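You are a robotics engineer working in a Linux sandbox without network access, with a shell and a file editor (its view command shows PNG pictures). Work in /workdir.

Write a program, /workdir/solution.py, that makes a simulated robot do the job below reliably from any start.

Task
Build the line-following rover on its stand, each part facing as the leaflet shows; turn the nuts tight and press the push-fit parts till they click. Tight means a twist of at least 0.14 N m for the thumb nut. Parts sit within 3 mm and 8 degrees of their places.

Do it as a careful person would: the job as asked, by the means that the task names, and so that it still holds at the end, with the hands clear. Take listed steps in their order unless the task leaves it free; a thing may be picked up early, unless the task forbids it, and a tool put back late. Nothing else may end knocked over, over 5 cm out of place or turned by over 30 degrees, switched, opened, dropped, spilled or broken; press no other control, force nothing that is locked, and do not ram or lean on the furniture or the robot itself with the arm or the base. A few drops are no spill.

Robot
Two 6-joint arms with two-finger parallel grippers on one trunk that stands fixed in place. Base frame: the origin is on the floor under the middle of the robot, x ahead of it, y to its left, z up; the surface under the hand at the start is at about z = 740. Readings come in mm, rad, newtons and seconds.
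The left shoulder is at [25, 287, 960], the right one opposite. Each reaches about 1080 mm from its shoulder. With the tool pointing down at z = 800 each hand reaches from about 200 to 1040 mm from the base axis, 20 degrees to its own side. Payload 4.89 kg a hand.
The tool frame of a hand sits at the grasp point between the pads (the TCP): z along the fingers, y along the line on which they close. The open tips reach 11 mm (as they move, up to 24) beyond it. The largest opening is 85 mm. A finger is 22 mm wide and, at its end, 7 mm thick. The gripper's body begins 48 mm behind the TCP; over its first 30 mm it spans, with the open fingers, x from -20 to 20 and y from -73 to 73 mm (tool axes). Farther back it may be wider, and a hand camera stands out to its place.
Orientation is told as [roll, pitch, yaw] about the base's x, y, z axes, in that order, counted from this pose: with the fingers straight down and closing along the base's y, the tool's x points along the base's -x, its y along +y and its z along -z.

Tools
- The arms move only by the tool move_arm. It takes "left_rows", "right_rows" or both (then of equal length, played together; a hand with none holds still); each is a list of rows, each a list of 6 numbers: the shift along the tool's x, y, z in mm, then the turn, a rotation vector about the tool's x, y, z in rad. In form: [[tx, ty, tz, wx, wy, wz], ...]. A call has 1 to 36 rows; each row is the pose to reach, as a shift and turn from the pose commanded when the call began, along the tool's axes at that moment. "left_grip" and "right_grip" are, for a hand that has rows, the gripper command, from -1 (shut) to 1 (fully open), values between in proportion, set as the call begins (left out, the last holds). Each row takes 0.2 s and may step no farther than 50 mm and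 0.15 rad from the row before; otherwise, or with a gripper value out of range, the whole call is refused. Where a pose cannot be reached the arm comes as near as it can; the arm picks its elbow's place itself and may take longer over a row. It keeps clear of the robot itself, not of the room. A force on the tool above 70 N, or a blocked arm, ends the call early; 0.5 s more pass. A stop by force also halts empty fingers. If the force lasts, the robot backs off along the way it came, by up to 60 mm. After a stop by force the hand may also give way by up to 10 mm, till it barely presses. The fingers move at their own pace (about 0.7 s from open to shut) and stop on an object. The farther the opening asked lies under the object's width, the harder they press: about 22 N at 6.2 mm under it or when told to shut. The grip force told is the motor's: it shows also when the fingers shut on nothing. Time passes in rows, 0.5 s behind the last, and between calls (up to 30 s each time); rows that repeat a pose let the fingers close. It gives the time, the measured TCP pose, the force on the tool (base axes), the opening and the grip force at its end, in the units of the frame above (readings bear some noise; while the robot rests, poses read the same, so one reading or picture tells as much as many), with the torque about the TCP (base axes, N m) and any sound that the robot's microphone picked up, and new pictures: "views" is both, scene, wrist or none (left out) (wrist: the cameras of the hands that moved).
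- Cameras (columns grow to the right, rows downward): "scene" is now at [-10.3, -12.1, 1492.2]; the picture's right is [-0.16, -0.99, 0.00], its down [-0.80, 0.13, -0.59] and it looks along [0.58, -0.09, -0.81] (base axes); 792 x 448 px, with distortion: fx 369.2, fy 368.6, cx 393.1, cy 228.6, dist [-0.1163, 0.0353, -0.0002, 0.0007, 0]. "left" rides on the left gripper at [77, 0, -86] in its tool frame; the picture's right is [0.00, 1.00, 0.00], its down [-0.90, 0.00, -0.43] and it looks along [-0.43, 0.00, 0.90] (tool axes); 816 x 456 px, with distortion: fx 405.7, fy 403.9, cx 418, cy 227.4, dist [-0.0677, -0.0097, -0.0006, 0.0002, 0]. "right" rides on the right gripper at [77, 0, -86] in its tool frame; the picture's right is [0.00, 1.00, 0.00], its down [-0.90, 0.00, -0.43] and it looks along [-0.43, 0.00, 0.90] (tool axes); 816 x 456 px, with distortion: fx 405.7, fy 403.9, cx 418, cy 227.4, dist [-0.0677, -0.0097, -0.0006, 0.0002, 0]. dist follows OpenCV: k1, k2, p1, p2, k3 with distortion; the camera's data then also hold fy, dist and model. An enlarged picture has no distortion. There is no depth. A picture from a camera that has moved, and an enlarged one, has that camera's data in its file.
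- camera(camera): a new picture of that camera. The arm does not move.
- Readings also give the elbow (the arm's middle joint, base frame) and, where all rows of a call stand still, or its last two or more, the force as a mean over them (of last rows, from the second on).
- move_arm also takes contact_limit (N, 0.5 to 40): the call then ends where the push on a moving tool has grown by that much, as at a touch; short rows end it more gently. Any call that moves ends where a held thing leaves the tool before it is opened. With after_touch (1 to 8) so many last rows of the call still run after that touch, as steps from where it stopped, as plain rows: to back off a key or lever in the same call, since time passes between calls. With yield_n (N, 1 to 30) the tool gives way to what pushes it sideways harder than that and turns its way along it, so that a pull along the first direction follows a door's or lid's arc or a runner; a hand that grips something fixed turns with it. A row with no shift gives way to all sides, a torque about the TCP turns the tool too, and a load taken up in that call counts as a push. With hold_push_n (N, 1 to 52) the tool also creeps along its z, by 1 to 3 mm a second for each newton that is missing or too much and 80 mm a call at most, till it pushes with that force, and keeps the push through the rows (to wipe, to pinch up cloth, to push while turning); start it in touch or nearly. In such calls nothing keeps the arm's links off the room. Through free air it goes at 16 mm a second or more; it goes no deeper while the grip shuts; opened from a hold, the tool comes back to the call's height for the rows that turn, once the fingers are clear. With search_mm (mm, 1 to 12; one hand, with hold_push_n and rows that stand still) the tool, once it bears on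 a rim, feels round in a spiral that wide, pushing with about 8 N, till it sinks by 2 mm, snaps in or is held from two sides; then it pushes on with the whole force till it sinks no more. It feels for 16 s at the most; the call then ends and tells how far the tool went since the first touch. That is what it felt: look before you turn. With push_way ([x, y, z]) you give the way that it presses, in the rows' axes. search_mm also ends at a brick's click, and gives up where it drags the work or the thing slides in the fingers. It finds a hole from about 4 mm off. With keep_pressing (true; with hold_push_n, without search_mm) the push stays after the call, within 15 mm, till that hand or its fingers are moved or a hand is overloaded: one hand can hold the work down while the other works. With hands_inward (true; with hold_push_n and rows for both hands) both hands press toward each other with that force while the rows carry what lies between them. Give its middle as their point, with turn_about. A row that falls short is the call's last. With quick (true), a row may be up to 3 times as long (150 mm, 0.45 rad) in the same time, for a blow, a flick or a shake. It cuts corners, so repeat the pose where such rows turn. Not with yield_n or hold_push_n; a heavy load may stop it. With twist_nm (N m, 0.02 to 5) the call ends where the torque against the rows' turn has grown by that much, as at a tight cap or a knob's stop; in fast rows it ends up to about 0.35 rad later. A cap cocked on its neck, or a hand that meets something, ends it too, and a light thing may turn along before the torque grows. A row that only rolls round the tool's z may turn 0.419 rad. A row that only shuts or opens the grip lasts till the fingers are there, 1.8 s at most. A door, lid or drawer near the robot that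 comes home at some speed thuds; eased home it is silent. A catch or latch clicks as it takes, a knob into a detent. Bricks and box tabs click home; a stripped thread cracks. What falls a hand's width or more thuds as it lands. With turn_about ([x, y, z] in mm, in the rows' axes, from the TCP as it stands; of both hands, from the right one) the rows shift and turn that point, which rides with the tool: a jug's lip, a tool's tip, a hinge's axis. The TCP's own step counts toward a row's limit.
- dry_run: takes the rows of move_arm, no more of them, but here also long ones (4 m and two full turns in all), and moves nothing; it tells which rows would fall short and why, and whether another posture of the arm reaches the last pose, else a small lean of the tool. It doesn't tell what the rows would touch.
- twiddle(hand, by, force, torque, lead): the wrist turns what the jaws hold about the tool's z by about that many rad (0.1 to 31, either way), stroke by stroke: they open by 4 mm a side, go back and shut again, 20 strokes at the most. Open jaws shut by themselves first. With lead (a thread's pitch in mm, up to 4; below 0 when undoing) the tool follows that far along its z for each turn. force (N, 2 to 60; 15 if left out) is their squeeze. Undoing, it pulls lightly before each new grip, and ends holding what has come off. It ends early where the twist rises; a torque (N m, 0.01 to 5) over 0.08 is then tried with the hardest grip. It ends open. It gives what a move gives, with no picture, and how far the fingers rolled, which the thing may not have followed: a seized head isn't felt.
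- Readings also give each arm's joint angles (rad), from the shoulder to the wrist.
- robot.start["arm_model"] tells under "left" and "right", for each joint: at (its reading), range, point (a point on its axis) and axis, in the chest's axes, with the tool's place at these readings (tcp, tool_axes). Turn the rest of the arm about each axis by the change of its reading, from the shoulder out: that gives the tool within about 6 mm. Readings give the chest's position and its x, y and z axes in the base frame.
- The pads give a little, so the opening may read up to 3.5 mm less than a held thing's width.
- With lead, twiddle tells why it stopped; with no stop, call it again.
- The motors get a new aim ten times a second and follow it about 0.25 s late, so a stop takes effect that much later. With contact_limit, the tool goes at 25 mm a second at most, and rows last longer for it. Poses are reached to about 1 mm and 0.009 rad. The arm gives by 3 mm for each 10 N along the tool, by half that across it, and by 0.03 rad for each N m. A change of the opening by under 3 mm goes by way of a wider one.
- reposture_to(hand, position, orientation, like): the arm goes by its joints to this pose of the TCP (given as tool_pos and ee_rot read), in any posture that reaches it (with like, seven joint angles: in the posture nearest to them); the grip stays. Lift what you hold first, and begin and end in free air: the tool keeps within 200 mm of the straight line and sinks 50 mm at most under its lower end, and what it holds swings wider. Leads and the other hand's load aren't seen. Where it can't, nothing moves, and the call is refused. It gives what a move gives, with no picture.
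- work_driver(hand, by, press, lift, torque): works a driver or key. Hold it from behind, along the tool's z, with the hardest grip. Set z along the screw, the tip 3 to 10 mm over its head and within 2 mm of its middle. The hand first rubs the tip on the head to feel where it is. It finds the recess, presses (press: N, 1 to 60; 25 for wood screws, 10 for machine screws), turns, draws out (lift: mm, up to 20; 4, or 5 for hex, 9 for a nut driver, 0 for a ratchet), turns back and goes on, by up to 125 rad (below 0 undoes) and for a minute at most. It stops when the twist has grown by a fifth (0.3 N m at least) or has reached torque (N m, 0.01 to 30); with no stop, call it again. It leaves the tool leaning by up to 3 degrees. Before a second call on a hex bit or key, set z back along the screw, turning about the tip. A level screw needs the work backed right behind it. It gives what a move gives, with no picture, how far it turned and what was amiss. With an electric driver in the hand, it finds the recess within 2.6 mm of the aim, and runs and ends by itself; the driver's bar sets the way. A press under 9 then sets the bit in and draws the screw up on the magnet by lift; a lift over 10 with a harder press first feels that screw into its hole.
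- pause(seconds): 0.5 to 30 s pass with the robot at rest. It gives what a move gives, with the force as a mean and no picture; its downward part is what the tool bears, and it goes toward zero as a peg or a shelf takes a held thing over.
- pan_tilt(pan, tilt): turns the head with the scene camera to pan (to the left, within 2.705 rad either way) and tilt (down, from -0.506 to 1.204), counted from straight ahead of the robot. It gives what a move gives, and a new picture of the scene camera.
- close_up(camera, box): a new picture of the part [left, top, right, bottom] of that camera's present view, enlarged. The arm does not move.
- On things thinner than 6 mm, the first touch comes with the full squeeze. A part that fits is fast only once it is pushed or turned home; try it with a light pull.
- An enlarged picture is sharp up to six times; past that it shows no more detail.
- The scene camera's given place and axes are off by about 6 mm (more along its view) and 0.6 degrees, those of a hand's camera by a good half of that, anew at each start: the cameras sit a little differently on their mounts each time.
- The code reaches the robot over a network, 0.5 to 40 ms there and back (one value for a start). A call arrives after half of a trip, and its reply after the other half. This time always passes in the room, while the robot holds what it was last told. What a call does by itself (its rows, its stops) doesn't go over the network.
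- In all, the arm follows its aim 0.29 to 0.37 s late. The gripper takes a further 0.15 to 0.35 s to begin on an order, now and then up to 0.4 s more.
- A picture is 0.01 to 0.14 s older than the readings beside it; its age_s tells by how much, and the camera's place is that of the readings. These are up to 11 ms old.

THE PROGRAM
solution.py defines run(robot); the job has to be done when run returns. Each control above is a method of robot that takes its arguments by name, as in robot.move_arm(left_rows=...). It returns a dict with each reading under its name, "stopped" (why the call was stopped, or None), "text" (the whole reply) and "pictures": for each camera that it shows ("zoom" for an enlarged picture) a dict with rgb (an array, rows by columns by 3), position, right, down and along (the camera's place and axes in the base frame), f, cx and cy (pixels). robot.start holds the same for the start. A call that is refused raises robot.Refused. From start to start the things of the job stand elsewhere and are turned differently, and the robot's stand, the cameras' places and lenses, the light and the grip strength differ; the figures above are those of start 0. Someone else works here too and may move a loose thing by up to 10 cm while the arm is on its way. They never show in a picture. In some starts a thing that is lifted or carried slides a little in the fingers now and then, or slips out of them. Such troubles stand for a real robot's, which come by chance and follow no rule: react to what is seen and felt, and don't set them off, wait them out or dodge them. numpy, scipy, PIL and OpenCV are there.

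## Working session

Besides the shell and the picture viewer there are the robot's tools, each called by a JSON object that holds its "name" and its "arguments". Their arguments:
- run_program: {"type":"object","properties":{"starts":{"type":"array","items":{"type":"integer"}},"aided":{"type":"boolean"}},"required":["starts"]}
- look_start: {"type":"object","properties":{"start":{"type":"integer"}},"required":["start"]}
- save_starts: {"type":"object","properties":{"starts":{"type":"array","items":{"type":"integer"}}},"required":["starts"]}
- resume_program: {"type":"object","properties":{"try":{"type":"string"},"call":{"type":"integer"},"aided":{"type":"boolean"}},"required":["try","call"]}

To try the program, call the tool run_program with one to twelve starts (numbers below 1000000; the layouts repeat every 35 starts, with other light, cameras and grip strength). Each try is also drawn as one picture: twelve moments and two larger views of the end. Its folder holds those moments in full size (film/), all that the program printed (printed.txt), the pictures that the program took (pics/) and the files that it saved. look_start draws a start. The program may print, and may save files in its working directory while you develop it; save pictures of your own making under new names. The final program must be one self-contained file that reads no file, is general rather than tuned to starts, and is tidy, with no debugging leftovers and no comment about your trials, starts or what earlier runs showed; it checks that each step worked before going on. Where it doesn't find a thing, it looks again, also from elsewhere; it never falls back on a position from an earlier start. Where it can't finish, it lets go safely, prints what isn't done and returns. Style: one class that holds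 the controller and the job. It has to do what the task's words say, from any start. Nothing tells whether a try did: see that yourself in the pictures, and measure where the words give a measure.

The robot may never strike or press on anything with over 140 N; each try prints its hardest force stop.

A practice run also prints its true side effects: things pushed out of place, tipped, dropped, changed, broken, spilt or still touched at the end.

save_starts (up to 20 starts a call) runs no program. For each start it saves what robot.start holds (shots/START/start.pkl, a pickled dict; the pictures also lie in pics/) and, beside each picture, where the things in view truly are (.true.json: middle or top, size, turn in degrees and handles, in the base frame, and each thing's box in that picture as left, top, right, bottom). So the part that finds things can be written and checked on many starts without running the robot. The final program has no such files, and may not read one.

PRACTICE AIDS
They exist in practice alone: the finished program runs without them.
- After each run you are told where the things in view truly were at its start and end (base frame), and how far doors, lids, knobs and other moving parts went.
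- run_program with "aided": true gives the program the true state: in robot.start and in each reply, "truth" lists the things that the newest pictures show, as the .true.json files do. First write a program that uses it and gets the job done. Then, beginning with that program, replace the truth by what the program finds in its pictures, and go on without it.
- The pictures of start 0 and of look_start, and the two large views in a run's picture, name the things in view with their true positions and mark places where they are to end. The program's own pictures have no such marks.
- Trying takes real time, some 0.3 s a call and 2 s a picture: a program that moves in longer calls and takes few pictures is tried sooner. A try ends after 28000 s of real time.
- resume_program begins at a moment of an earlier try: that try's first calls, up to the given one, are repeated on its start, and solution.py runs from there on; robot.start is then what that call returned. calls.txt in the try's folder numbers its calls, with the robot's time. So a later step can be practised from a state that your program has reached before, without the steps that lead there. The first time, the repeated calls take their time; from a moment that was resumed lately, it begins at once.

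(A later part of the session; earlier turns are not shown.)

View /workdir/tmp/m.png

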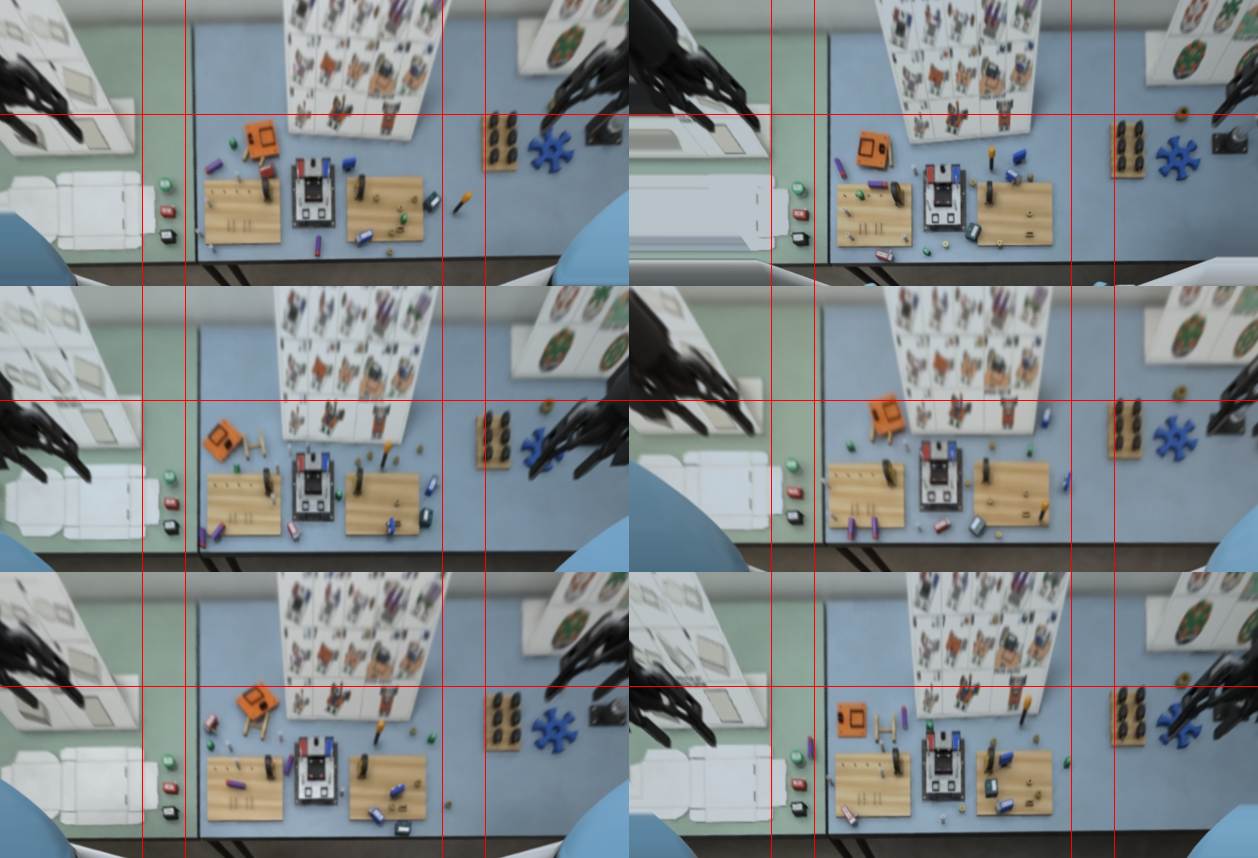

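```bash
cd /workdir && wc -l src/* && cat src/f_job.py
```

```text
    65 src/a_geom.py
   149 src/b_shape.py
   177 src/c_parts.py
   154 src/d_arm.py
   447 src/e_vision.py
  1035 src/f_job.py
  2027 total


# ---------------------------------------------------------------- the job

HEADROOM = 105.0                    # above the table, nothing loose reaches this high
WORK_AREA = (65, -45, 0), (305, 480)  # its middle in the chassis' frame, and half its length and width
ON_LEVEL = stiffness((20, 20, 1), (0.005, 0.005, 0.2))
IN_STAND = stiffness((1.5, 1.5, 0.2), (0.002, 0.002, 0.015))
UPRIGHT = stiffness((20, 20, 0.02), (1e-4, 1e-4, 0.2))
JOLTED = stiffness((6, 6, 0.2), (0.002, 0.002, 0.05))
ROOM = 0.7                          # the least room that the fingers need
TIGHT = 0.2                         # the twist in N m at which a nut is surely tight
ATTEMPTS = 20                       # how often a step is begun afresh


class RoverBuilder:
    """Moves the arms, keeps track of where everything is, and builds the rover."""

    def __init__(self, robot):
        self.robot, self.state = robot, robot.start
        self.mounts = {hand: HAND_CAMERA for hand in SIDE}
        self.table = 740.0
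        self.bases = {}      # the chassis and, once it is on, the deck, each with the parts fitted to it
        self.furniture = []  # the stand, the boards, the deck's rest and the leaflet
        self.loose = []      # the parts that lie about
        self.load = None     # the part in a hand, with its pose in the tool's frame
        self.astray = []     # the parts that have gone, each where it was last seen or felt
        self.mishaps = []    # the hands and tool poses with which this step has failed so far
        self.phantoms = []   # things that seemed to be parts, but not from near
        self.album = []      # earlier views of the work area, by which to tell what has fallen there since
        self.owed = 0        # how many clicks or tight twists are lacking for all fitted parts to be fast
        self.popped = False  # whether something has been heard to pop out of its seat during this step
        self.grips = {}      # for each kind of part, the ways to hold it
        self.done, self.to_do = [], list(STEPS)

    # ------------------------------------------------------------ moving

    def tool(self, hand):
        axes = Rotation.from_euler('xyz', self.state[hand + '_ee_rot']).as_matrix() @ downward()
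        return pose(self.state[hand + '_tool_pos'], axes)

    def width(self, hand):
        return self.state[hand + '_width']

    def play(self, hand, poses, opening=None, **options):
        """Moves through poses, counted from where the hand stands. False if something stopped it."""
        if opening is not None:
            options[hand + '_grip'] = float(np.clip(2 * opening / OPEN - 1, -1, 1))
        base = self.tool(hand)
        for first in range(0, len(poses), 22):
            batch = poses[first:first + 22]
            steps = [inverse(base) @ goal for goal in batch]
            rows = [np.round(np.r_[step[:3, 3], turn_vector(step[:3, :3])], 5).tolist() for step in steps]
            self.state, base = self.robot.move_arm(**{hand + '_rows': rows}, **options), batch[-1]
            self.listen()
            if self.state['stopped']:
                return False
        return True

    def listen(self):
        heard = ' '.join(line for line in self.state['text'].splitlines() if line.startswith('heard'))
        self.owed += heard.count('pop') - heard.count('snap')
        self.popped |= 'pop' in heard

    def move(self, hand, goal, opening=None, stride=40.0, **options):
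        return self.play(hand, path(hand, self.tool(hand), goal, stride) + [goal], opening, **options)

    def stay(self, hand, rows, opening=None, **options):
        return self.play(hand, [self.tool(hand)] * rows, opening, **options)

    def home_in(self, hand, goal, within):
        """Moves gently to a pose and takes out what is left of the error."""
        for _ in range(5):
            shift, angle = gap(self.tool(hand), goal)
            if shift < within and angle < 0.006:
                break
            if not self.move(hand, goal, stride=10, contact_limit=6):
                return False
        return True

    def force(self, hand):
        return np.array(self.state.get(hand + '_mean force', self.state[hand + '_wrist_force']))

    def resistance(self, hand, way):
        return -self.force(hand) @ way

    def nudge(self, hand, shift):
        self.play(hand, [shifted(self.tool(hand), shift)] * 3)

    def advance(self, hand, way, length, most):
        """Feels its way forward by `length`, or until a click, a pop or a resistance of `most`.

        It gives way to what pushes it sideways, and at the end it takes the push off.
        """
        start, owed, free = self.tool(hand), self.owed, 2
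        for _ in range(50):
            left = length - (self.tool(hand) - start)[:3, 3] @ way
            if left < 0.5 or self.owed != owed or self.resistance(hand, way) > most or self.dropped(hand):
                break
            if free < 2 or left < 2:
                aside = self.force(hand) + way * self.resistance(hand, way)
                self.nudge(hand, way * max(most / 20, 0.6) + aside / 10 * (np.linalg.norm(aside) > 1.5))
                free = free + 1 if self.resistance(hand, way) < 1.2 else 0
                continue
            end, rows, free = shifted(self.tool(hand), way * left), [], 0
            while left > 0:
                left = max(left - np.clip(left / 8, 0.7, 3), 0)
                rows.append(shifted(end, -way * left))
            if self.play(hand, rows, contact_limit=2.5):
                break
        for _ in range(4):
            if self.resistance(hand, way) > 2.5:
                self.nudge(hand, -way * self.resistance(hand, way) / 4)

    def travel(self, hand, goal, opening=None):
        """Goes to a pose by a way that keeps clear of everything. A load is carried low, so that it can't fall far."""
        start, cloud = self.tool(hand), self.obstacles()
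        span = (0, OPEN) if opening is not None else (self.width(hand),) * 2
        far = np.hypot(*(goal - start)[:2, 3]) > 70
        floors = self.table, self.table + far * (28 if self.load else HEADROOM - 15), self.table

        def room(tool, floor):
            return clearance(hand, tool, span, cloud, floor, self.load) if reachable(hand, tool, 3) else -99

        def leeway(tool):
            return next(depth for depth in range(0, 1000, 8) if room(shifted(tool, -(depth + 8) * Z), floors[1]) < 12)

        enough, best, most = min(15, room(start, self.table) - 2, room(goal, self.table) - 2), None, -np.inf
        for rise, back in sorted(itertools.product((0, 30, 60, 110, 180, 260), (0, 70, 160)), key=sum):
            height = max(start[2, 3], goal[2, 3]) + rise
            up, over = (shifted(p, (height - p[2, 3]) * Z - back * X) for p in (start, goal))
            legs = [path(hand, a, b, 20 if self.load else 40) for a, b in ((start, up), (up, over), (over, goal))]
            least = [min(room(tool, floor) for tool in leg) for leg, floor in zip(legs, floors)]
            merit = min(least[0] - min(enough, 0), *least[1:])
            if merit > most:
                best, most, level = legs[0] + legs[1] + legs[2], merit, [] if back else [up] + legs[1]
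            if merit >= max(enough, 0):
                break
        if self.load and far and level:
            depths = minimum_filter1d([leeway(tool) for tool in level], 3)
            low = [shifted(tool, -depth * Z) for tool, depth in zip(level, depths)]
            best = [tool for a, b in zip([start] + low, low + [goal]) for tool in path(hand, a, b, 25)]
        if most >= min(enough, 3) and self.play(hand, best + [goal] * 2, opening):
            if gap(self.tool(hand), goal)[0] < 10:
                return True
        self.mishaps.append((hand, goal))
        return False

    def back_off(self, hand, length=55):
        return self.move(hand, self.tool(hand) @ pose(-length * Z), stride=20)

    def park(self, hand):
        goal = pose((480, SIDE[hand] * 500, 1080), downward())
        if gap(self.tool(hand), goal)[0] > 20 and not self.travel(hand, goal, OPEN):
            raise RuntimeError(f'the {hand} arm finds no way back')

    def use(self, hand):
        """Makes room for one hand by parking the other."""
        self.park('left' if hand == 'right' else 'right')

    # ------------------------------------------------------------ what is where

    @property
    def chassis(self):
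        return self.bases['chassis'].pose

    def fixed(self):
        return list(self.bases.values()) + self.furniture

    def known(self, without=None):
        return self.fixed() + [t for t in self.loose if t is not without]

    def screens(self, part):
        """The things that may hide a part."""
        return [t for t in self.known(part) if t.kind.name != 'board'
                and np.hypot(*(t.pose - part.pose)[:2, 3]) < size_of(t.body) + 120]

    def forget(self, part):
        self.loose = [t for t in self.loose if t is not part]

    def obstacles(self, things=None):
        things = self.known() if things is None else things
        points = np.concatenate([np.empty((0, 3))] + [apply(t.pose, t.body.skin) for t in things])
        return cloud_of(points[points[:, 2] > self.table + 2])

    def relief(self, things, middle, extent):
        """A grid over an area, each point raised to the top of the things there."""
        lines = [np.arange(-half, half + 1, 6.0) + centre for centre, half in zip(middle, extent)]
        grid = np.stack(np.meshgrid(*lines, self.table, indexing='ij'), -1)[:, :, 0]
        points = self.obstacles(things).data
        cells = np.round((points[:, :2] - grid[0, 0, :2]) / 6).astype(int)
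        inside = ((cells >= 0) & (cells < grid.shape[:2])).all(1)
        np.maximum.at(grid[..., 2], tuple(cells[inside].T), points[inside, 2])
        return grid

    def floors(self, point, radius):
        """The heights at which something may rest near a point."""
        tops = self.relief([t for t in self.fixed() if t.kind is not LEAFLET], point, (radius, radius))[..., 2]
        low, high = np.percentile(tops, (5, 97))
        low, high = low if low < point[2] else self.table, max(high, low + min(radius / 6, 12))
        return np.linspace(low, high, int((high - low) / 5 + 0.5) + 1)

    def track(self, base, views, part):
        """Finds again where the rover is, which has some play in its stand. A part may hide some of it."""
        body, views = base.body, [screened(view, [part], base.body) for view in views]
        fit = rate(body, refine(body, base.pose, views, (3, 1.5, 0.8), IN_STAND)[0], views)
        if fit.share < (FOUND + LIKELY) / 2:
            jolted = refine_widely(body, base.pose, views, 5, JOLTED)
            fit = jolted if jolted.share > LIKELY else fit
        change = fit.pose @ inverse(base.pose)
        for each in self.bases.values():
            each.pose = change @ each.pose

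    def missing(self, part):
        return sum(step.kind is part for step in self.to_do) - sum(t.kind is part for t in self.loose)

    # ------------------------------------------------------------ looking

    def picture(self, camera, centre, half):
        """An enlarged picture about a pixel, `half` rows up and down, with its camera's pose as given."""
        size = np.array(self.robot.start['pictures'][camera]['rgb'].shape[1::-1])
        half = size * np.clip(half / size[1], 0.1, 0.5)
        centre = np.clip(centre, half, size - half)
        frame_box = [int(round(v)) for v in np.r_[centre - half, centre + half]]
        picture = self.robot.close_up(camera=camera, box=frame_box)['pictures']['zoom']
        axes = Rotation.from_matrix(np.transpose([picture[way] for way in ('right', 'down', 'along')])).as_matrix()
        return picture, pose(picture['position'], axes)

    def look(self, hand, point, radius, screens=()):
        """A view of what lies within a radius of a point, by a hand's camera from where it stands."""
        lens, tool = self.robot.start['pictures'][hand], self.tool(hand)
        local = apply(inverse(tool @ self.mounts[hand]), point)
        scale = lens['f'] / local[2]
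        picture, given = self.picture(hand, local[:2] * scale + (lens['cx'], lens['cy']), radius * scale)
        tool[:3, :3] = given[:3, :3] @ HAND_CAMERA[:3, :3].T
        view = make_view(picture, tool @ self.mounts[hand],
                         [(shape(fingers(self.width(hand)), 50), tool)] + [(t.body, t.pose) for t in screens])
        view.hand, view.tool, view.target = hand, tool, (point, radius)
        return view

    def go_and_look(self, hand, point, radius, cost, ranges=(220, 290, 370), without=None):
        """Looks at a point from the place that costs least and gives a free sight. None if there is none."""
        others = [t for t in self.known(without) if np.hypot(*(t.pose[:3, 3] - point)[:2]) < size_of(t.body) + 120]
        cloud, options = self.obstacles(), []
        for far, yaw, lean in itertools.product(ranges, np.arange(-4, 4) * np.pi / 4, (0.35, 0, -0.3, -0.6)):
            axes = downward(yaw, lean)
            tool = pose(point - axes @ apply(HAND_CAMERA, far * Z), axes)
            if reachable(hand, tool):
                options.append((cost(tool, axes @ HAND_CAMERA[:3, 2]) + (far - ranges[0]) / 250, tool))

        def hindrance(tool):
            if clearance(hand, tool, (OPEN, OPEN), cloud, self.table + HEADROOM - 20, least=20) < 20:
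                return np.inf
            eye = apply(tool, HAND_CAMERA[:3, 3])
            depths = [cast(t.body, apply(inverse(t.pose), eye), unit([point - eye]) @ t.pose[:3, :3]).min() for t in others]
            return 2.0 * (min(depths, default=np.inf) < np.linalg.norm(point - eye) - 15)

        self.use(hand)
        tool = cheapest(options, hindrance)[1]
        if tool is None or not self.travel(hand, tool, OPEN):
            return None
        return self.look(hand, point, radius, self.screens(without) if without else ())

    def look_anew(self, hand, point, radius, views, axis=None, **options):
        """Adds a view of a point from a direction unlike those of the views so far, and roughly along an axis."""
        roll = posture(hand, self.tool(hand)).roll
        wanted = 0.75 if len(views) < 2 else 1.3

        def cost(tool, sight):
            novelty = min((np.arccos(np.clip(sight @ unit(point - v.eye), -1, 1)) for v in views), default=wanted)
            slant = np.arccos(-sight[2])
            return (3 * max(wanted - novelty, 0) + 0.1 * abs(posture(hand, tool).roll - roll)
                    + abs(slant - 0.45) * (1.0 if len(views) < 2 else 0.2)
                    + (0 if axis is None else 6 * max(0.65 - abs(sight @ axis), 0)))

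        view = self.go_and_look(hand, point, radius, cost, **options)
        if view:
            views.append(view)
        return view

    def hand_for(self, point):
< truncated lines 290-755 >
...20 * Z)):
            self.move(hand, shifted(goal, -4 * Z), stride=3, contact_limit=3)
        elif self.holding(hand):
            self.move(hand, shifted(self.tool(hand), (self.table - self.tool(hand)[2, 3]) * Z), stride=5, contact_limit=3)
        if self.holding(hand):
            self.let_go(hand, 10)
        else:
            self.lose(hand)

    def put_aside(self, hand):
        """Sets the held part down in a free place, turned as it is."""
        part = thing(self.load.kind, self.tool(hand) @ self.load.pose)
        axes, cloud = part.pose[:3, :3], self.obstacles()
        places = [pose(spot + Z * lowest(part.body, axes), axes) for spot in self.free_spots(part, ())]
        self.put_down(hand, min(places, default=part.pose, key=lambda place: self.hardship(
            hand, shifted(place, 3 * Z) @ inverse(self.load.pose), (self.width(hand), self.width(hand) + 10), cloud)))

    def aim(self, hand, step, place):
        """Finds the held part and its base in one view. Gives the tool's pose for the part's place on that base."""
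        load, base = self.load, self.bases[step.on]
        view = self.look(hand, apply(self.tool(hand), load.pose[:3, 3]), max(45, 0.8 * size_of(load.body)),
                         [t for t in self.bases.values() if t is not base])
        belief = stiffness((0.6, 0.15, 0.6), (0.01, 0.03, 0.01), view.tool[:3, :3])
        fit = rate(load.body, refine(load.body, view.tool @ load.pose, [view], (2, 1.2, 0.7), belief)[0], [view])
        belief = stiffness((8, 0.15, 8), (0.01, 0.3, 0.01), view.tool[:3, :3])
        slid = rate(load.body, refine(load.body, view.tool @ load.pose, [view], (9, 5, 2.5, 1.2, 0.7), belief)[0], [view])
        if slid.total > fit.total + 0.1 * fit.amount:
            fit = slid
        load.pose = inverse(view.tool) @ nearest_alike(load.kind, fit.pose, view.tool @ load.pose)
        self.track(base, [view], thing(load.kind, fit.pose))
        return base.pose @ place @ inverse(load.pose)

    def short(self, hand, step):
        """How far the held part is felt to be from home."""
        return (self.seat_of(step) - self.tool(hand) @ self.load.pose)[:3, 3] @ self.way(step)

    def insert(self, hand, step, place):
        """Feels the held part past the rim of its seat, given on its base. False if it won't go in.

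        A wheel that misses its shaft is hardly felt, for the rover slides in its stand; so that takes another look.
        """
        part, goal = step.kind, self.aim(hand, step, place)
        way, owed = self.way(step), self.owed
        depth, enough, most = (7, 4, 2.7) if part is WHEEL else (3.5, 2, 5.5)
        for peck in range(10):
            aside = turn(way * 2.4 * peck) @ np.cross(way, X) * 0.45 * np.sqrt(peck)
            if self.short(hand, step) < part.engage + 1:
                self.nudge(hand, way * (self.short(hand, step) - part.engage - 2))
            self.home_in(hand, shifted(goal, aside - way * (part.engage + 2)), 0.35)
            self.advance(hand, way, self.short(hand, step) - part.engage + depth, most)
            if self.dropped(hand) or self.owed > owed:
                break
            if part is WHEEL:
                goal = self.aim(hand, step, place)
            if self.owed < owed or self.short(hand, step) < part.engage - enough:
                return True
        return False

    def tighten(self, hand, step):
        """Turns the held nut, which sits on its stud, until the twist says that it is tight."""
        nut = apply(self.tool(hand), self.load.pose[:3, 3])
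        place = np.r_[nut[:2], self.seat_of(step)[2, 3] + 0.7 + tip(self.load.grip.width)]
        self.stay(hand, 1, self.load.grip.width + 8)
        for _ in range(6):
            axes = self.tool(hand)[:3, :3]
            self.home_in(hand, pose(place, between(axes[:, 2], -Z) @ axes), 0.5)
            self.state = self.robot.twiddle(hand=hand, by=25, lead=0.05, torque=TIGHT)
            self.listen()
            if 'torque asked for' in self.state['text']:
                self.owed -= 1
                break

    def seat(self, hand, step, place):
        """Takes the held part to its seat, given on its base, and puts it in. True if it is then fast there."""
        part, base = step.kind, self.bases[step.on]
        for attempt in range(3):
            hover = shifted(base.pose @ place @ inverse(self.load.pose), -self.way(step) * (part.engage + 8))
            if self.dropped(hand) or self.owed > due(part):
                break
            arrived = self.move(hand, hover, stride=8) if attempt else self.travel(hand, hover)
            if not arrived or self.dropped(hand):
                break
            if self.insert(hand, step, place):
                return self.finish(hand, step)
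        if self.holding(hand):
            self.mishaps.append((hand, hover))
            self.move(hand, shifted(self.tool(hand), -10 * self.way(step)), stride=5)
            self.put_aside(hand)
        else:
            self.lose(hand)
        return False

    def finish(self, hand, step):
        """Takes the held part, which is past its seat's rim, home and lets it go. True if it is then fast there.

        A wheel is let go just short of home and prodded, for in a firm grip it would lever its motor out.
        """
        part, way = step.kind, self.way(step)
        if part.push and self.owed > 0:
            self.advance(hand, way, self.short(hand, step) + (-3 if part is WHEEL else 6), part.push)
        elif not part.push:
            self.advance(hand, way, self.short(hand, step) + 2, 5 if part is NUT else 8)
        if part is NUT and self.holding(hand):
            self.tighten(hand, step)
        felt_home = self.holding(hand) and not due(part) and self.short(hand, step) < 2.5
        part = self.let_go(hand, 10 if part is NUT else 4.5)
        self.stay(hand, 1, OPEN)
        view = self.look(hand, part.pose[:3, 3], 1.2 * size_of(part.body) + 20, self.bases.values())
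        return self.secure(part, step, [view], -0.05 if felt_home else FOUND / 2)

    def prod(self, step, part):
        """Presses the part of a step home with the shut finger tips."""
        plan, way = self.plan_prod(step, self.known(part)), self.way(step)
        if plan:
            hand, before = plan[0], shifted(plan[1], -15 * way)
            self.use(hand)
            self.stay(hand, 1, 0)
            if self.travel(hand, before):
                self.advance(hand, way, 21, step.kind.push)
                self.move(hand, before, stride=10)
                self.back_off(hand)

    def refasten(self, steps, middle, part, due):
        """Presses the parts of some steps home, nearest to a point first, while over `due` clicks are lacking."""
        for step in sorted(steps, key=lambda s: (s.kind is WHEEL, np.linalg.norm(self.seat_of(s)[:3, 3] - middle))):
            if step.kind.push and self.owed > due:
                self.prod(step, part)

    def secure(self, part, step, views, least=FOUND / 2):
        """Checks that a part is fast and sits true in its seat, pressing home what lacks its click. True if so."""
        base, middle = self.bases[step.on], self.seat_of(step)[:3, 3]
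        for pressed in range(3):
            self.track(base, views, part)
            sight = between(Z, middle - views[0].eye)
            belief = stiffness((2, 2, 0.15 if len(views) < 2 else 2), 0.05, sight)
            fit = rate(part.body, refine(part.body, self.seat_of(step), views, (3, 1.5, 0.8), belief)[0], views)
            shift, angle = difference(part.kind, fit.pose, self.seat_of(step))
            there = fit.share > least
            if there and shift < 2.4 and angle < 0.11 and (self.owed <= 0 or (pressed > 1 and part.kind.push)):
                return self.accept(part, step, fit.pose)
            if pressed == 2 or not ((self.popped or part.kind.push) and (there or self.owed <= 0 or not pressed)):
                break
            self.refasten([step] + (self.done if self.popped else []), middle, part, 0)
            views = []
            for _ in range(2):
                self.look_anew(self.hand_for(middle), middle, 1.2 * size_of(part.body) + 20, views, without=part)
        return part.kind.push > 0 and self.owed <= 0 and self.accept(part, step, self.seat_of(step))

    def accept(self, part, step, place):
        """Counts a part to the rover."""
        self.forget(part)
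        if step.kind is DECK:
            self.bases['deck'] = thing(DECK, pose(place[:3, 3], between(place[:3, 2], Z) @ place[:3, :3]))
        else:
            base = self.bases[step.on]
            base.body = shape(base.body.solids + moved(part.body.solids, step.pose), base.body.spacing)
        return True

    def relay(self, part, avoid):
        """Moves a loose part to a free place. False if no hand can take it."""
        things = self.known(part)
        plan = self.plan_relay(part, things, avoid, False) or self.plan_relay(part, things, avoid, True)
        if plan and self.grasp(part, plan):
            self.lift(plan.hand)
            self.put_down(plan.hand, shifted(plan.goal, -3 * Z))
        return plan is not None

    def shove(self, part, avoid):
        """Pushes a loose part to where there is more room. False if no hand can."""
        plan = self.plan_shove(part, self.known(part), avoid)
        if plan is None:
            return False
        hand, start = plan.push.hand, plan.push.start
        self.use(hand)
        if self.travel(hand, start @ pose(-40 * Z), 0):
            if self.move(hand, start, stride=5, contact_limit=4):
                self.move(hand, shifted(start, plan.way * (plan.length + 3)), stride=2, contact_limit=8)
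                part.pose = shifted(part.pose, (self.tool(hand) - start)[:3, 3] * (1, 1, 0))
                self.nudge(hand, -2 * plan.way)
            self.mishaps.append((hand, start))
            self.back_off(hand)
        return True

    # ------------------------------------------------------------ building

    def seat_of(self, step):
        return self.bases[step.on].pose @ step.pose

    def way(self, step):
        return self.bases[step.on].pose[:3, :3] @ step.way

    def entered(self, part, step):
        """Whether a part is in its seat at least part of the way."""
        offset, way = (self.seat_of(step) - part.pose)[:3, 3], self.way(step)
        return (np.linalg.norm(np.cross(offset, way)) < 4 and offset @ way < max(step.kind.engage - 1, 4)
                and difference(part.kind, part.pose, self.seat_of(step))[1] < 0.3)

    def make_way(self, part, step, plan):
        """Moves what keeps a part from going straight to its seat: a thing in the way, or the part itself.

        The plan, if any, takes no heed of loose things. False if nothing needs to be moved.
        """
        at_seat = []
        at_part = sorted((t for t in self.loose if t is not part and gap(t.pose, part.pose)[0] < size_of(t.body) + 90),
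                         key=lambda t: gap(t.pose, part.pose)[0])
        if plan:
            hand, grip, way = plan.hand, plan.grip, self.way(step)
            at_part = self.in_the_way(part, hand, plan.place @ grip.tool, 0 * Z, (grip.width, plan.opening))
            at_seat = self.in_the_way(part, hand, plan.goal @ grip.tool, way * (step.kind.engage + 6),
                                      (grip.width, grip.width + 4.5), thing(part.kind, inverse(grip.tool)))
            if part.kind is WHEEL and (prod := self.plan_prod(step, self.fixed())):
                at_seat += self.in_the_way(part, *prod, 20 * way, (0, 10))
            if not at_seat + at_part:
                return False
        avoid = [self.seat_of(step)[:3, 3], part.pose[:3, 3]]
        for shift, others in ((self.relay, at_seat or [part] + at_part), (self.shove, at_seat or [part])):
            for other in others:
                if (other is not part and not self.confirm(other)) or shift(other, avoid):
                    return True
        raise RuntimeError(f'no hand finds a way to take the {part.kind.name}')

    def work_on(self, part, step):
        """Brings a part that has just been located nearer to being fitted. True once it is."""
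        entered = self.entered(part, step)
        if entered and self.secure(part, step, part.views):
            return True
        plan = self.plan_seating(part, step, self.known(part)) or self.plan_seating(part, step, self.fixed())
        if self.make_way(part, step, plan) or not self.grasp(part, plan):
            return False
        if entered and not part.kind.push:
            self.advance(plan.hand, self.way(step), 4, 5)
            if self.short(plan.hand, step) < step.kind.engage - 2:
                return self.finish(plan.hand, step)
        self.owed = due(step.kind)
        if entered:
            self.draw(plan.hand, -self.way(step))
        else:
            self.lift(plan.hand)
        return self.seat(plan.hand, step, inverse(self.bases[step.on].pose) @ plan.goal)

    def do(self, step):
        """Does one step of the leaflet, starting afresh whenever something goes amiss."""
        middle, untouched = self.seat_of(step)[:3, 3], list(self.loose)
        self.owed, self.popped = due(step.kind), False
        self.mishaps, self.phantoms = [], []
        if step.kind in SHINY and self.done[-1].kind is not step.kind:
            self.fill_album()
        for _ in range(ATTEMPTS):
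            self.refasten(self.done, middle, None, due(step.kind))
            while self.astray:
                part = self.astray.pop()
                if self.missing(part.kind):
                    self.hunt(part.kind, part.pose[:3, 3])
            if all(t.kind is not step.kind for t in self.loose):
                self.phantoms = []
                self.hunt(step.kind, middle)
            part = min((t for t in self.loose if t.kind is step.kind), default=None,
                       key=lambda t: (any(t is u for u in untouched), np.linalg.norm(t.pose[:3, 3] - middle)))
            if part is None:
                break
            if self.confirm(part) and self.work_on(part, step):
                return True
        return False

    def withdraw(self):
        """Sets down what a hand may still hold and takes both hands clear."""
        for hand in SIDE:
            if self.holding(hand):
                self.put_aside(hand)
        self.load = None
        for hand in SIDE:
            self.park(hand)

    def build(self):
        try:
            self.survey()
            while self.to_do and self.do(self.to_do[0]):
                self.done.append(self.to_do.pop(0))
        except (RuntimeError, self.robot.Refused) as error:
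            print('Stopped:', error)
        try:
            self.withdraw()
        except (RuntimeError, self.robot.Refused) as error:
            print('The hands are not clear:', error)
        print('Not done: ' + ', '.join(step.kind.name for step in self.to_do) if self.to_do else 'The rover is built.')


def run(robot):
    RoverBuilder(robot).build()
```

```bash
cd /workdir && sed -n 286,530p src/f_job.py
```

```text
    def find_stand(self):
        """Finds the chassis and the leaflet, roughly, with the head's camera."""
        square = resting_turns(CHASSIS, np.arange(-0.3, 0.31, 0.1))
        for pan in (0.0, 0.35, -0.35):
            self.state = self.robot.pan_tilt(pan=pan, tilt=0.8)
            lens = self.state['pictures']['scene']
            view = make_view(*self.picture('scene', np.array([lens['cx'], lens['cy']]), 0.4 * lens['f']))
            guesses = search(CHASSIS, between_boards(view, self.table + 8) + 50 * X, [view], 70,
                             [self.table + TABLE_BELOW_CHASSIS - 3], square, keep=3)
            best = max((rate(CHASSIS.body, refine(CHASSIS.body, guess, [view], (8, 4, 2), ON_LEVEL)[0], [view])
                        for guess in guesses), key=lambda fit: fit.total)
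            if best.share > FOUND:
                break
        else:
            raise RuntimeError('the chassis is nowhere to be seen')
        self.bases['chassis'] = thing(CHASSIS, best.pose)
        behind = apply(self.chassis, (250, -110, 0))
        self.state = self.robot.pan_tilt(pan=float(np.arctan2(behind[1], behind[0])), tilt=0.65)
        view = make_view(*self.picture('scene', np.array([lens['cx'], lens['cy']]), 0.45 * lens['f']))
        turns = resting_turns(LEAFLET, np.arange(-0.8, 0.81, 0.1))
        leaflet = search(LEAFLET, behind, [view], 170, [self.table + 4], turns)[0]
        self.furniture = [thing(LEAFLET, refine(LEAFLET.body, leaflet, [view], (24, 12, 6), UPRIGHT)[0])]

    def calibrate(self, hand):
        """Measures how a hand's camera sits on its mount by looking at the chassis from several sides."""
        views = []
        for ranges in ((190, 240, 300), (260, 330, 400)):
            for yaw, lean in ((0, 0.35), (0, -0.6), (0.8, 0), (1.6, -0.3), (-0.8, 0.35), (-1.6, -0.3), (-2.4, 0.35)):
                wanted = pose(axes=downward(yaw * SIDE[hand], lean))
                views.append(self.go_and_look(hand, apply(self.chassis, (5, 0, 0)), 200,
                                              lambda tool, sight: gap(tool, wanted)[1], ranges))
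            found = true_mount([view for view in views if view], self.mounts[hand], self.chassis)
            if found:
                self.mounts[hand], self.bases['chassis'].pose = found
                self.table = self.chassis[2, 3] - TABLE_BELOW_CHASSIS
                return
        raise RuntimeError(f'the {hand} camera gets too few views of the chassis')

    def sweep(self, hand, slant=0.0):
        """Views from above of a hand's side of the work area."""
        views = []
        for row, x in enumerate((265, 140, 15, -110)):
            for y in (140, 350)[::1 if row % 2 else -1]:
                point = apply(self.chassis, (x, SIDE[hand] * y, -TABLE_BELOW_CHASSIS))
                views.append(self.go_and_look(hand, point, 400, lambda tool, sight: abs(np.arccos(-sight[2]) - slant)
                                              + gap(tool, pose(axes=downward(0, 0.35 - slant)))[1], (320, 400, 480)))
        return [view for view in views if view]

    def tour(self, slant=0.0):
        """Views of the whole work area, and of the rover from all round."""
        views = []
        for hand in SIDE:
            views += self.sweep(hand, slant)
            for heading in (0.5, 1.6, 2.5):
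                wanted = unit(turn(-SIDE[hand] * heading * Z) @ X - 0.8 * Z)
                views.append(self.go_and_look(hand, self.chassis[:3, 3], 170, lambda tool, sight: -6 * sight @ wanted,
                                              (300, 380)))
        return [view for view in views if view]

    def fill_album(self):
        self.album = self.tour()
        for view in self.album:
            view.rgb, view.lab = None, view.lab.round().astype(np.int8)

    def revisit(self):
        """New views from where those of the album were taken."""
        views = []
        for earlier in self.album:
            self.use(earlier.hand)
            if self.travel(earlier.hand, earlier.tool, OPEN):
                views.append(self.look(earlier.hand, *earlier.target))
                views[-1].earlier = earlier
        return views

    def find_furniture(self, views):
        leaflet = self.furniture[0]
        leaflet.pose = refine_widely(LEAFLET.body, leaflet.pose, views, 14, UPRIGHT).pose
        self.furniture.append(thing(STAND, self.chassis))
        for side, part in BOARDS.items():
            near = apply(self.chassis, (-50, side * 244, -24))
            chosen = sorted(views, key=lambda view: np.linalg.norm(view.eye - near))[:5]
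            guess = search(part, near, chosen, 60, [self.table], resting_turns(part, np.arange(-0.3, 0.31, 0.05)))[0]
            self.furniture.append(thing(part, refine(part.body, guess, chosen, (10, 5, 2), ON_LEVEL)[0]))

    def find_deck_rest(self, views, middle, extent):
        """Finds the wooden rest, which may be hidden under the deck in part or wholly."""
        decks, fits = [t for t in self.loose if t.kind is DECK], []
        places = spots(DECK_REST, views, self.known(), [self.relief([], middle, extent) + 12 * Z], 4)
        for place in places + [t.pose[:3, 3] for t in decks]:
            chosen = [screened(view, decks) for view in best_views(views, place, 30)]
            if chosen:
                guess = search(DECK_REST, place, chosen, 65, [self.table], resting_turns(DECK_REST))[0]
                fits.append(rate(DECK_REST.body, refine(DECK_REST.body, guess, chosen, (6, 3, 1.5), ON_LEVEL)[0], chosen))
        fits.sort(key=lambda fit: 0.3 * fit.amount - fit.total)
        self.furniture += [thing(DECK_REST, fit.pose) for fit in fits[:1]]

    def identify(self, part, views, places, count, reach=None):
        """Tries the part at some places in turn; gives up to `count` new things that are well borne out."""
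        size, fits, found = size_of(part.body), [], []
        for tried, place in enumerate(places):
            screens = self.screens(thing(part, pose(place)))
            chosen = best_views([screened(view, screens) for view in views], place, min(size, 30))
            if chosen:
                guesses = search(part, place, chosen, reach or 8 + 0.5 * size, self.floors(place, size + (reach or 0)),
                                 resting_turns(part), tilts=1, keep=3)
                fits += settle(part, guesses, chosen)[:1]
            found = []
            for fit in sorted(fits, key=lambda fit: -fit.share):
                if fit.share > FOUND and len(found) < count and self.vacant(part, fit.pose, found):
                    found.append(thing(part, fit.pose, share=fit.share))
            if sum(t.share > CERTAIN - 0.02 * tried for t in found) == count:
                break
        return found

    def vacant(self, part, place, others=()):
        """Whether a part at a pose would be mostly clear of the known things and of some others."""
        others = self.known() + [t for t in self.phantoms if t.kind is part] + list(others)
        return all((distance(t.body.solids, apply(inverse(t.pose) @ place, part.core)) < 0).mean() < 0.25
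                   for t in others)

    def places_for(self, part, views, middle, extent):
        """The likeliest places for the missing parts of a kind within an area: near the table, or on the rover."""
        table, rover = (self.relief(things, middle, extent) for things in ([], self.bases.values()))
        heights = [12] + [32] * (part in (SONAR, WHEEL, SPACER)) + [72] * (part is MAST)
        levels = [table + height * Z for height in heights] + [np.maximum(table + 12 * Z, rover + 7 * Z)]
        return spots(part, views, self.known(), levels, 6 * self.missing(part) + 4)

    def find_parts(self, part, views, middle, extent):
        """Adds to the loose parts those of a kind that the views show within an area."""
        self.loose += self.identify(part, views, self.places_for(part, views, middle, extent), self.missing(part))

    def survey(self):
        for hand in SIDE:
            self.park(hand)
        self.find_stand()
        views = []
        for hand in ('right', 'left'):
            self.calibrate(hand)
            views += self.sweep(hand)
        self.find_furniture(views)
        middle, extent = apply(self.chassis, WORK_AREA[0]), WORK_AREA[1]
        self.find_parts(DECK, views, middle, extent)
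        self.find_deck_rest(views, middle, extent)
        for part in (CONTROLLER, RED_MOTOR, BLUE_MOTOR, SONAR, WHEEL, CELL, MAST, SENSOR, NUT, SPACER):
            self.find_parts(part, views, middle, extent)

    def locate(self, part):
        """Looks closely at a loose part until its pose is beyond doubt. False if it is not there."""
        kind_, size = part.kind, size_of(part.body)
        hand, near, views = self.hand_for(part.pose[:3, 3]), part.pose[:3, 3], []
        for _ in range(6):
            axis = part.pose[:3, 1] if kind_ is WHEEL and views else None
            if not self.look_anew(hand, near, 1.2 * size + 16, views, axis, without=part):
                break
            if len(views) < 2:
                continue
            guesses = search(kind_, near, views[-3:], max(18, 0.6 * size), self.floors(near, size),
                             resting_turns(kind_), tilts=2)
            fits = settle(kind_, guesses + [part.pose], views, (size / 5 + 2, size / 10 + 1, 1.5, 0.8))
            part.pose, part.share, part.views = fits[0].pose, fits[0].share, views
            if fits[0].share < FOUND and len(views) > 2:
                return False
            if kind_ is WHEEL:
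                sided = by_its_hole(part.pose, views)
                if sided is None:
                    continue
                fits = settle(kind_, [sided], views, (1.5, 0.8))
                part.pose = fits[0].pose
            if fits[0].share > FOUND and all(fits[0].total - fit.total > min(0.06 * fits[0].total, 25) for fit in fits[1:]):
                return True
        return len(views) > 1 and fits[0].share > FOUND

    def confirm(self, part):
        """Locates a loose part; one that is not there counts as gone astray."""
        if self.locate(part):
            return True
        self.forget(part)
        self.phantoms.append(part)
        self.astray.append(part)
        return False

    def follow_up(self, part, views, area, likely, enough):
        """Looks closely wherever some views suggest a missing part: within an area, or about some likely points.

        What then has enough evidence counts as found. Gives the things that remain in doubt.
        """
        def guesses():
            places = self.places_for(part, views, *area)
            yield from self.identify(part, views, places, self.missing(part))
            yield from self.identify(part, views, likely, 1, reach=55)
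            yield from self.identify(part, views, places, 2)
            yield from (thing(part, pose(place)) for place in places[:2])

        tried, doubtful = [], []
        for guess in guesses():
            if all(gap(guess.pose, other.pose)[0] > 0.7 * size_of(part.body) for other in tried):
                tried.append(guess)
                if self.locate(guess) and self.vacant(part, guess.pose):
                    (self.loose if guess.share > enough else doubtful).append(guess)
            if not self.missing(part):
                break
        return doubtful

    def hunt(self, part, near):
        """Looks for a missing part about a place, and then all over the work area, from above and aslant."""
        near, views = np.r_[near[:2], self.table + 10], []
        for _ in range(3):
            self.look_anew(self.hand_for(near), near, 170, views, ranges=(340, 420))
        doubtful = self.follow_up(part, views, (near, (170, 170)), [near], LIKELY)
        everywhere = apply(self.chassis, WORK_AREA[0]), np.add(WORK_AREA[1], (90, 20))
        if self.missing(part) and part in SHINY and self.album:
            self.follow_up(part, self.revisit(), everywhere, [], FOUND)
        tiles = apply(self.chassis, list(itertools.product((-80, 0, 80), (-40, 40), [0])))
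        for slant in (0.0, 0.7):
            if self.missing(part):
                doubtful += self.follow_up(part, self.tour(slant), everywhere, tiles, LIKELY)
        for guess in sorted(doubtful, key=lambda guess: -guess.share):
            if self.missing(part) and self.vacant(part, guess.pose):
                self.loose.append(guess)

    # ------------------------------------------------------------ planning

    def hardship(self, hand, tool, opening, cloud, way_in=(0, 0, 0)):
        """What it costs in room and reach to work at a tool pose that is reached from above or along `way_in`."""
        before = shifted(tool, -np.array(way_in))
        behind = [tool @ pose(-far * Z) for far in (28, 55)]
        room = 4.0 * all(reachable(hand, p) for p in (tool, behind[1], shifted(before, 20 * Z)))
        for place in [tool] + [before] * bool(np.any(way_in)) + behind:
            room = room if room < ROOM else clearance(hand, place, opening, cloud, self.table, most=room, least=ROOM)
        if room < ROOM:
            return np.inf
        stance = posture(hand, tool)
        failures = sum(h == hand and (gap(p, tool) < np.array([65, 0.2])).all() for h, p in self.mishaps)
        return (3 * (1 - room / 4) ** 2 + max(1 - stance.spare / 70, 0) + max(abs(stance.roll) - 2.2, 0)
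                + 0.001 * np.hypot(*(tool[:2, 3] - (60, SIDE[hand] * 420))) + 2 * failures)

    def plan(self, part, things, goals, way_in=(0, 0, 0), play=4.5, awkward=False):
        """The best way to take a loose part from among some things and bring it to one of its goals, or None.

        `goals` gives for a grip the (cost, pose) pairs of where the part may go.
        """
        if (part.kind.name, awkward) not in self.grips:
            self.grips[part.kind.name, awkward] = grips(part.kind, awkward)
        places, cloud, options = np.array(look_alikes(part.kind, part.pose)), self.obstacles(things), []
        for grip in self.grips[part.kind.name, awkward]:
```

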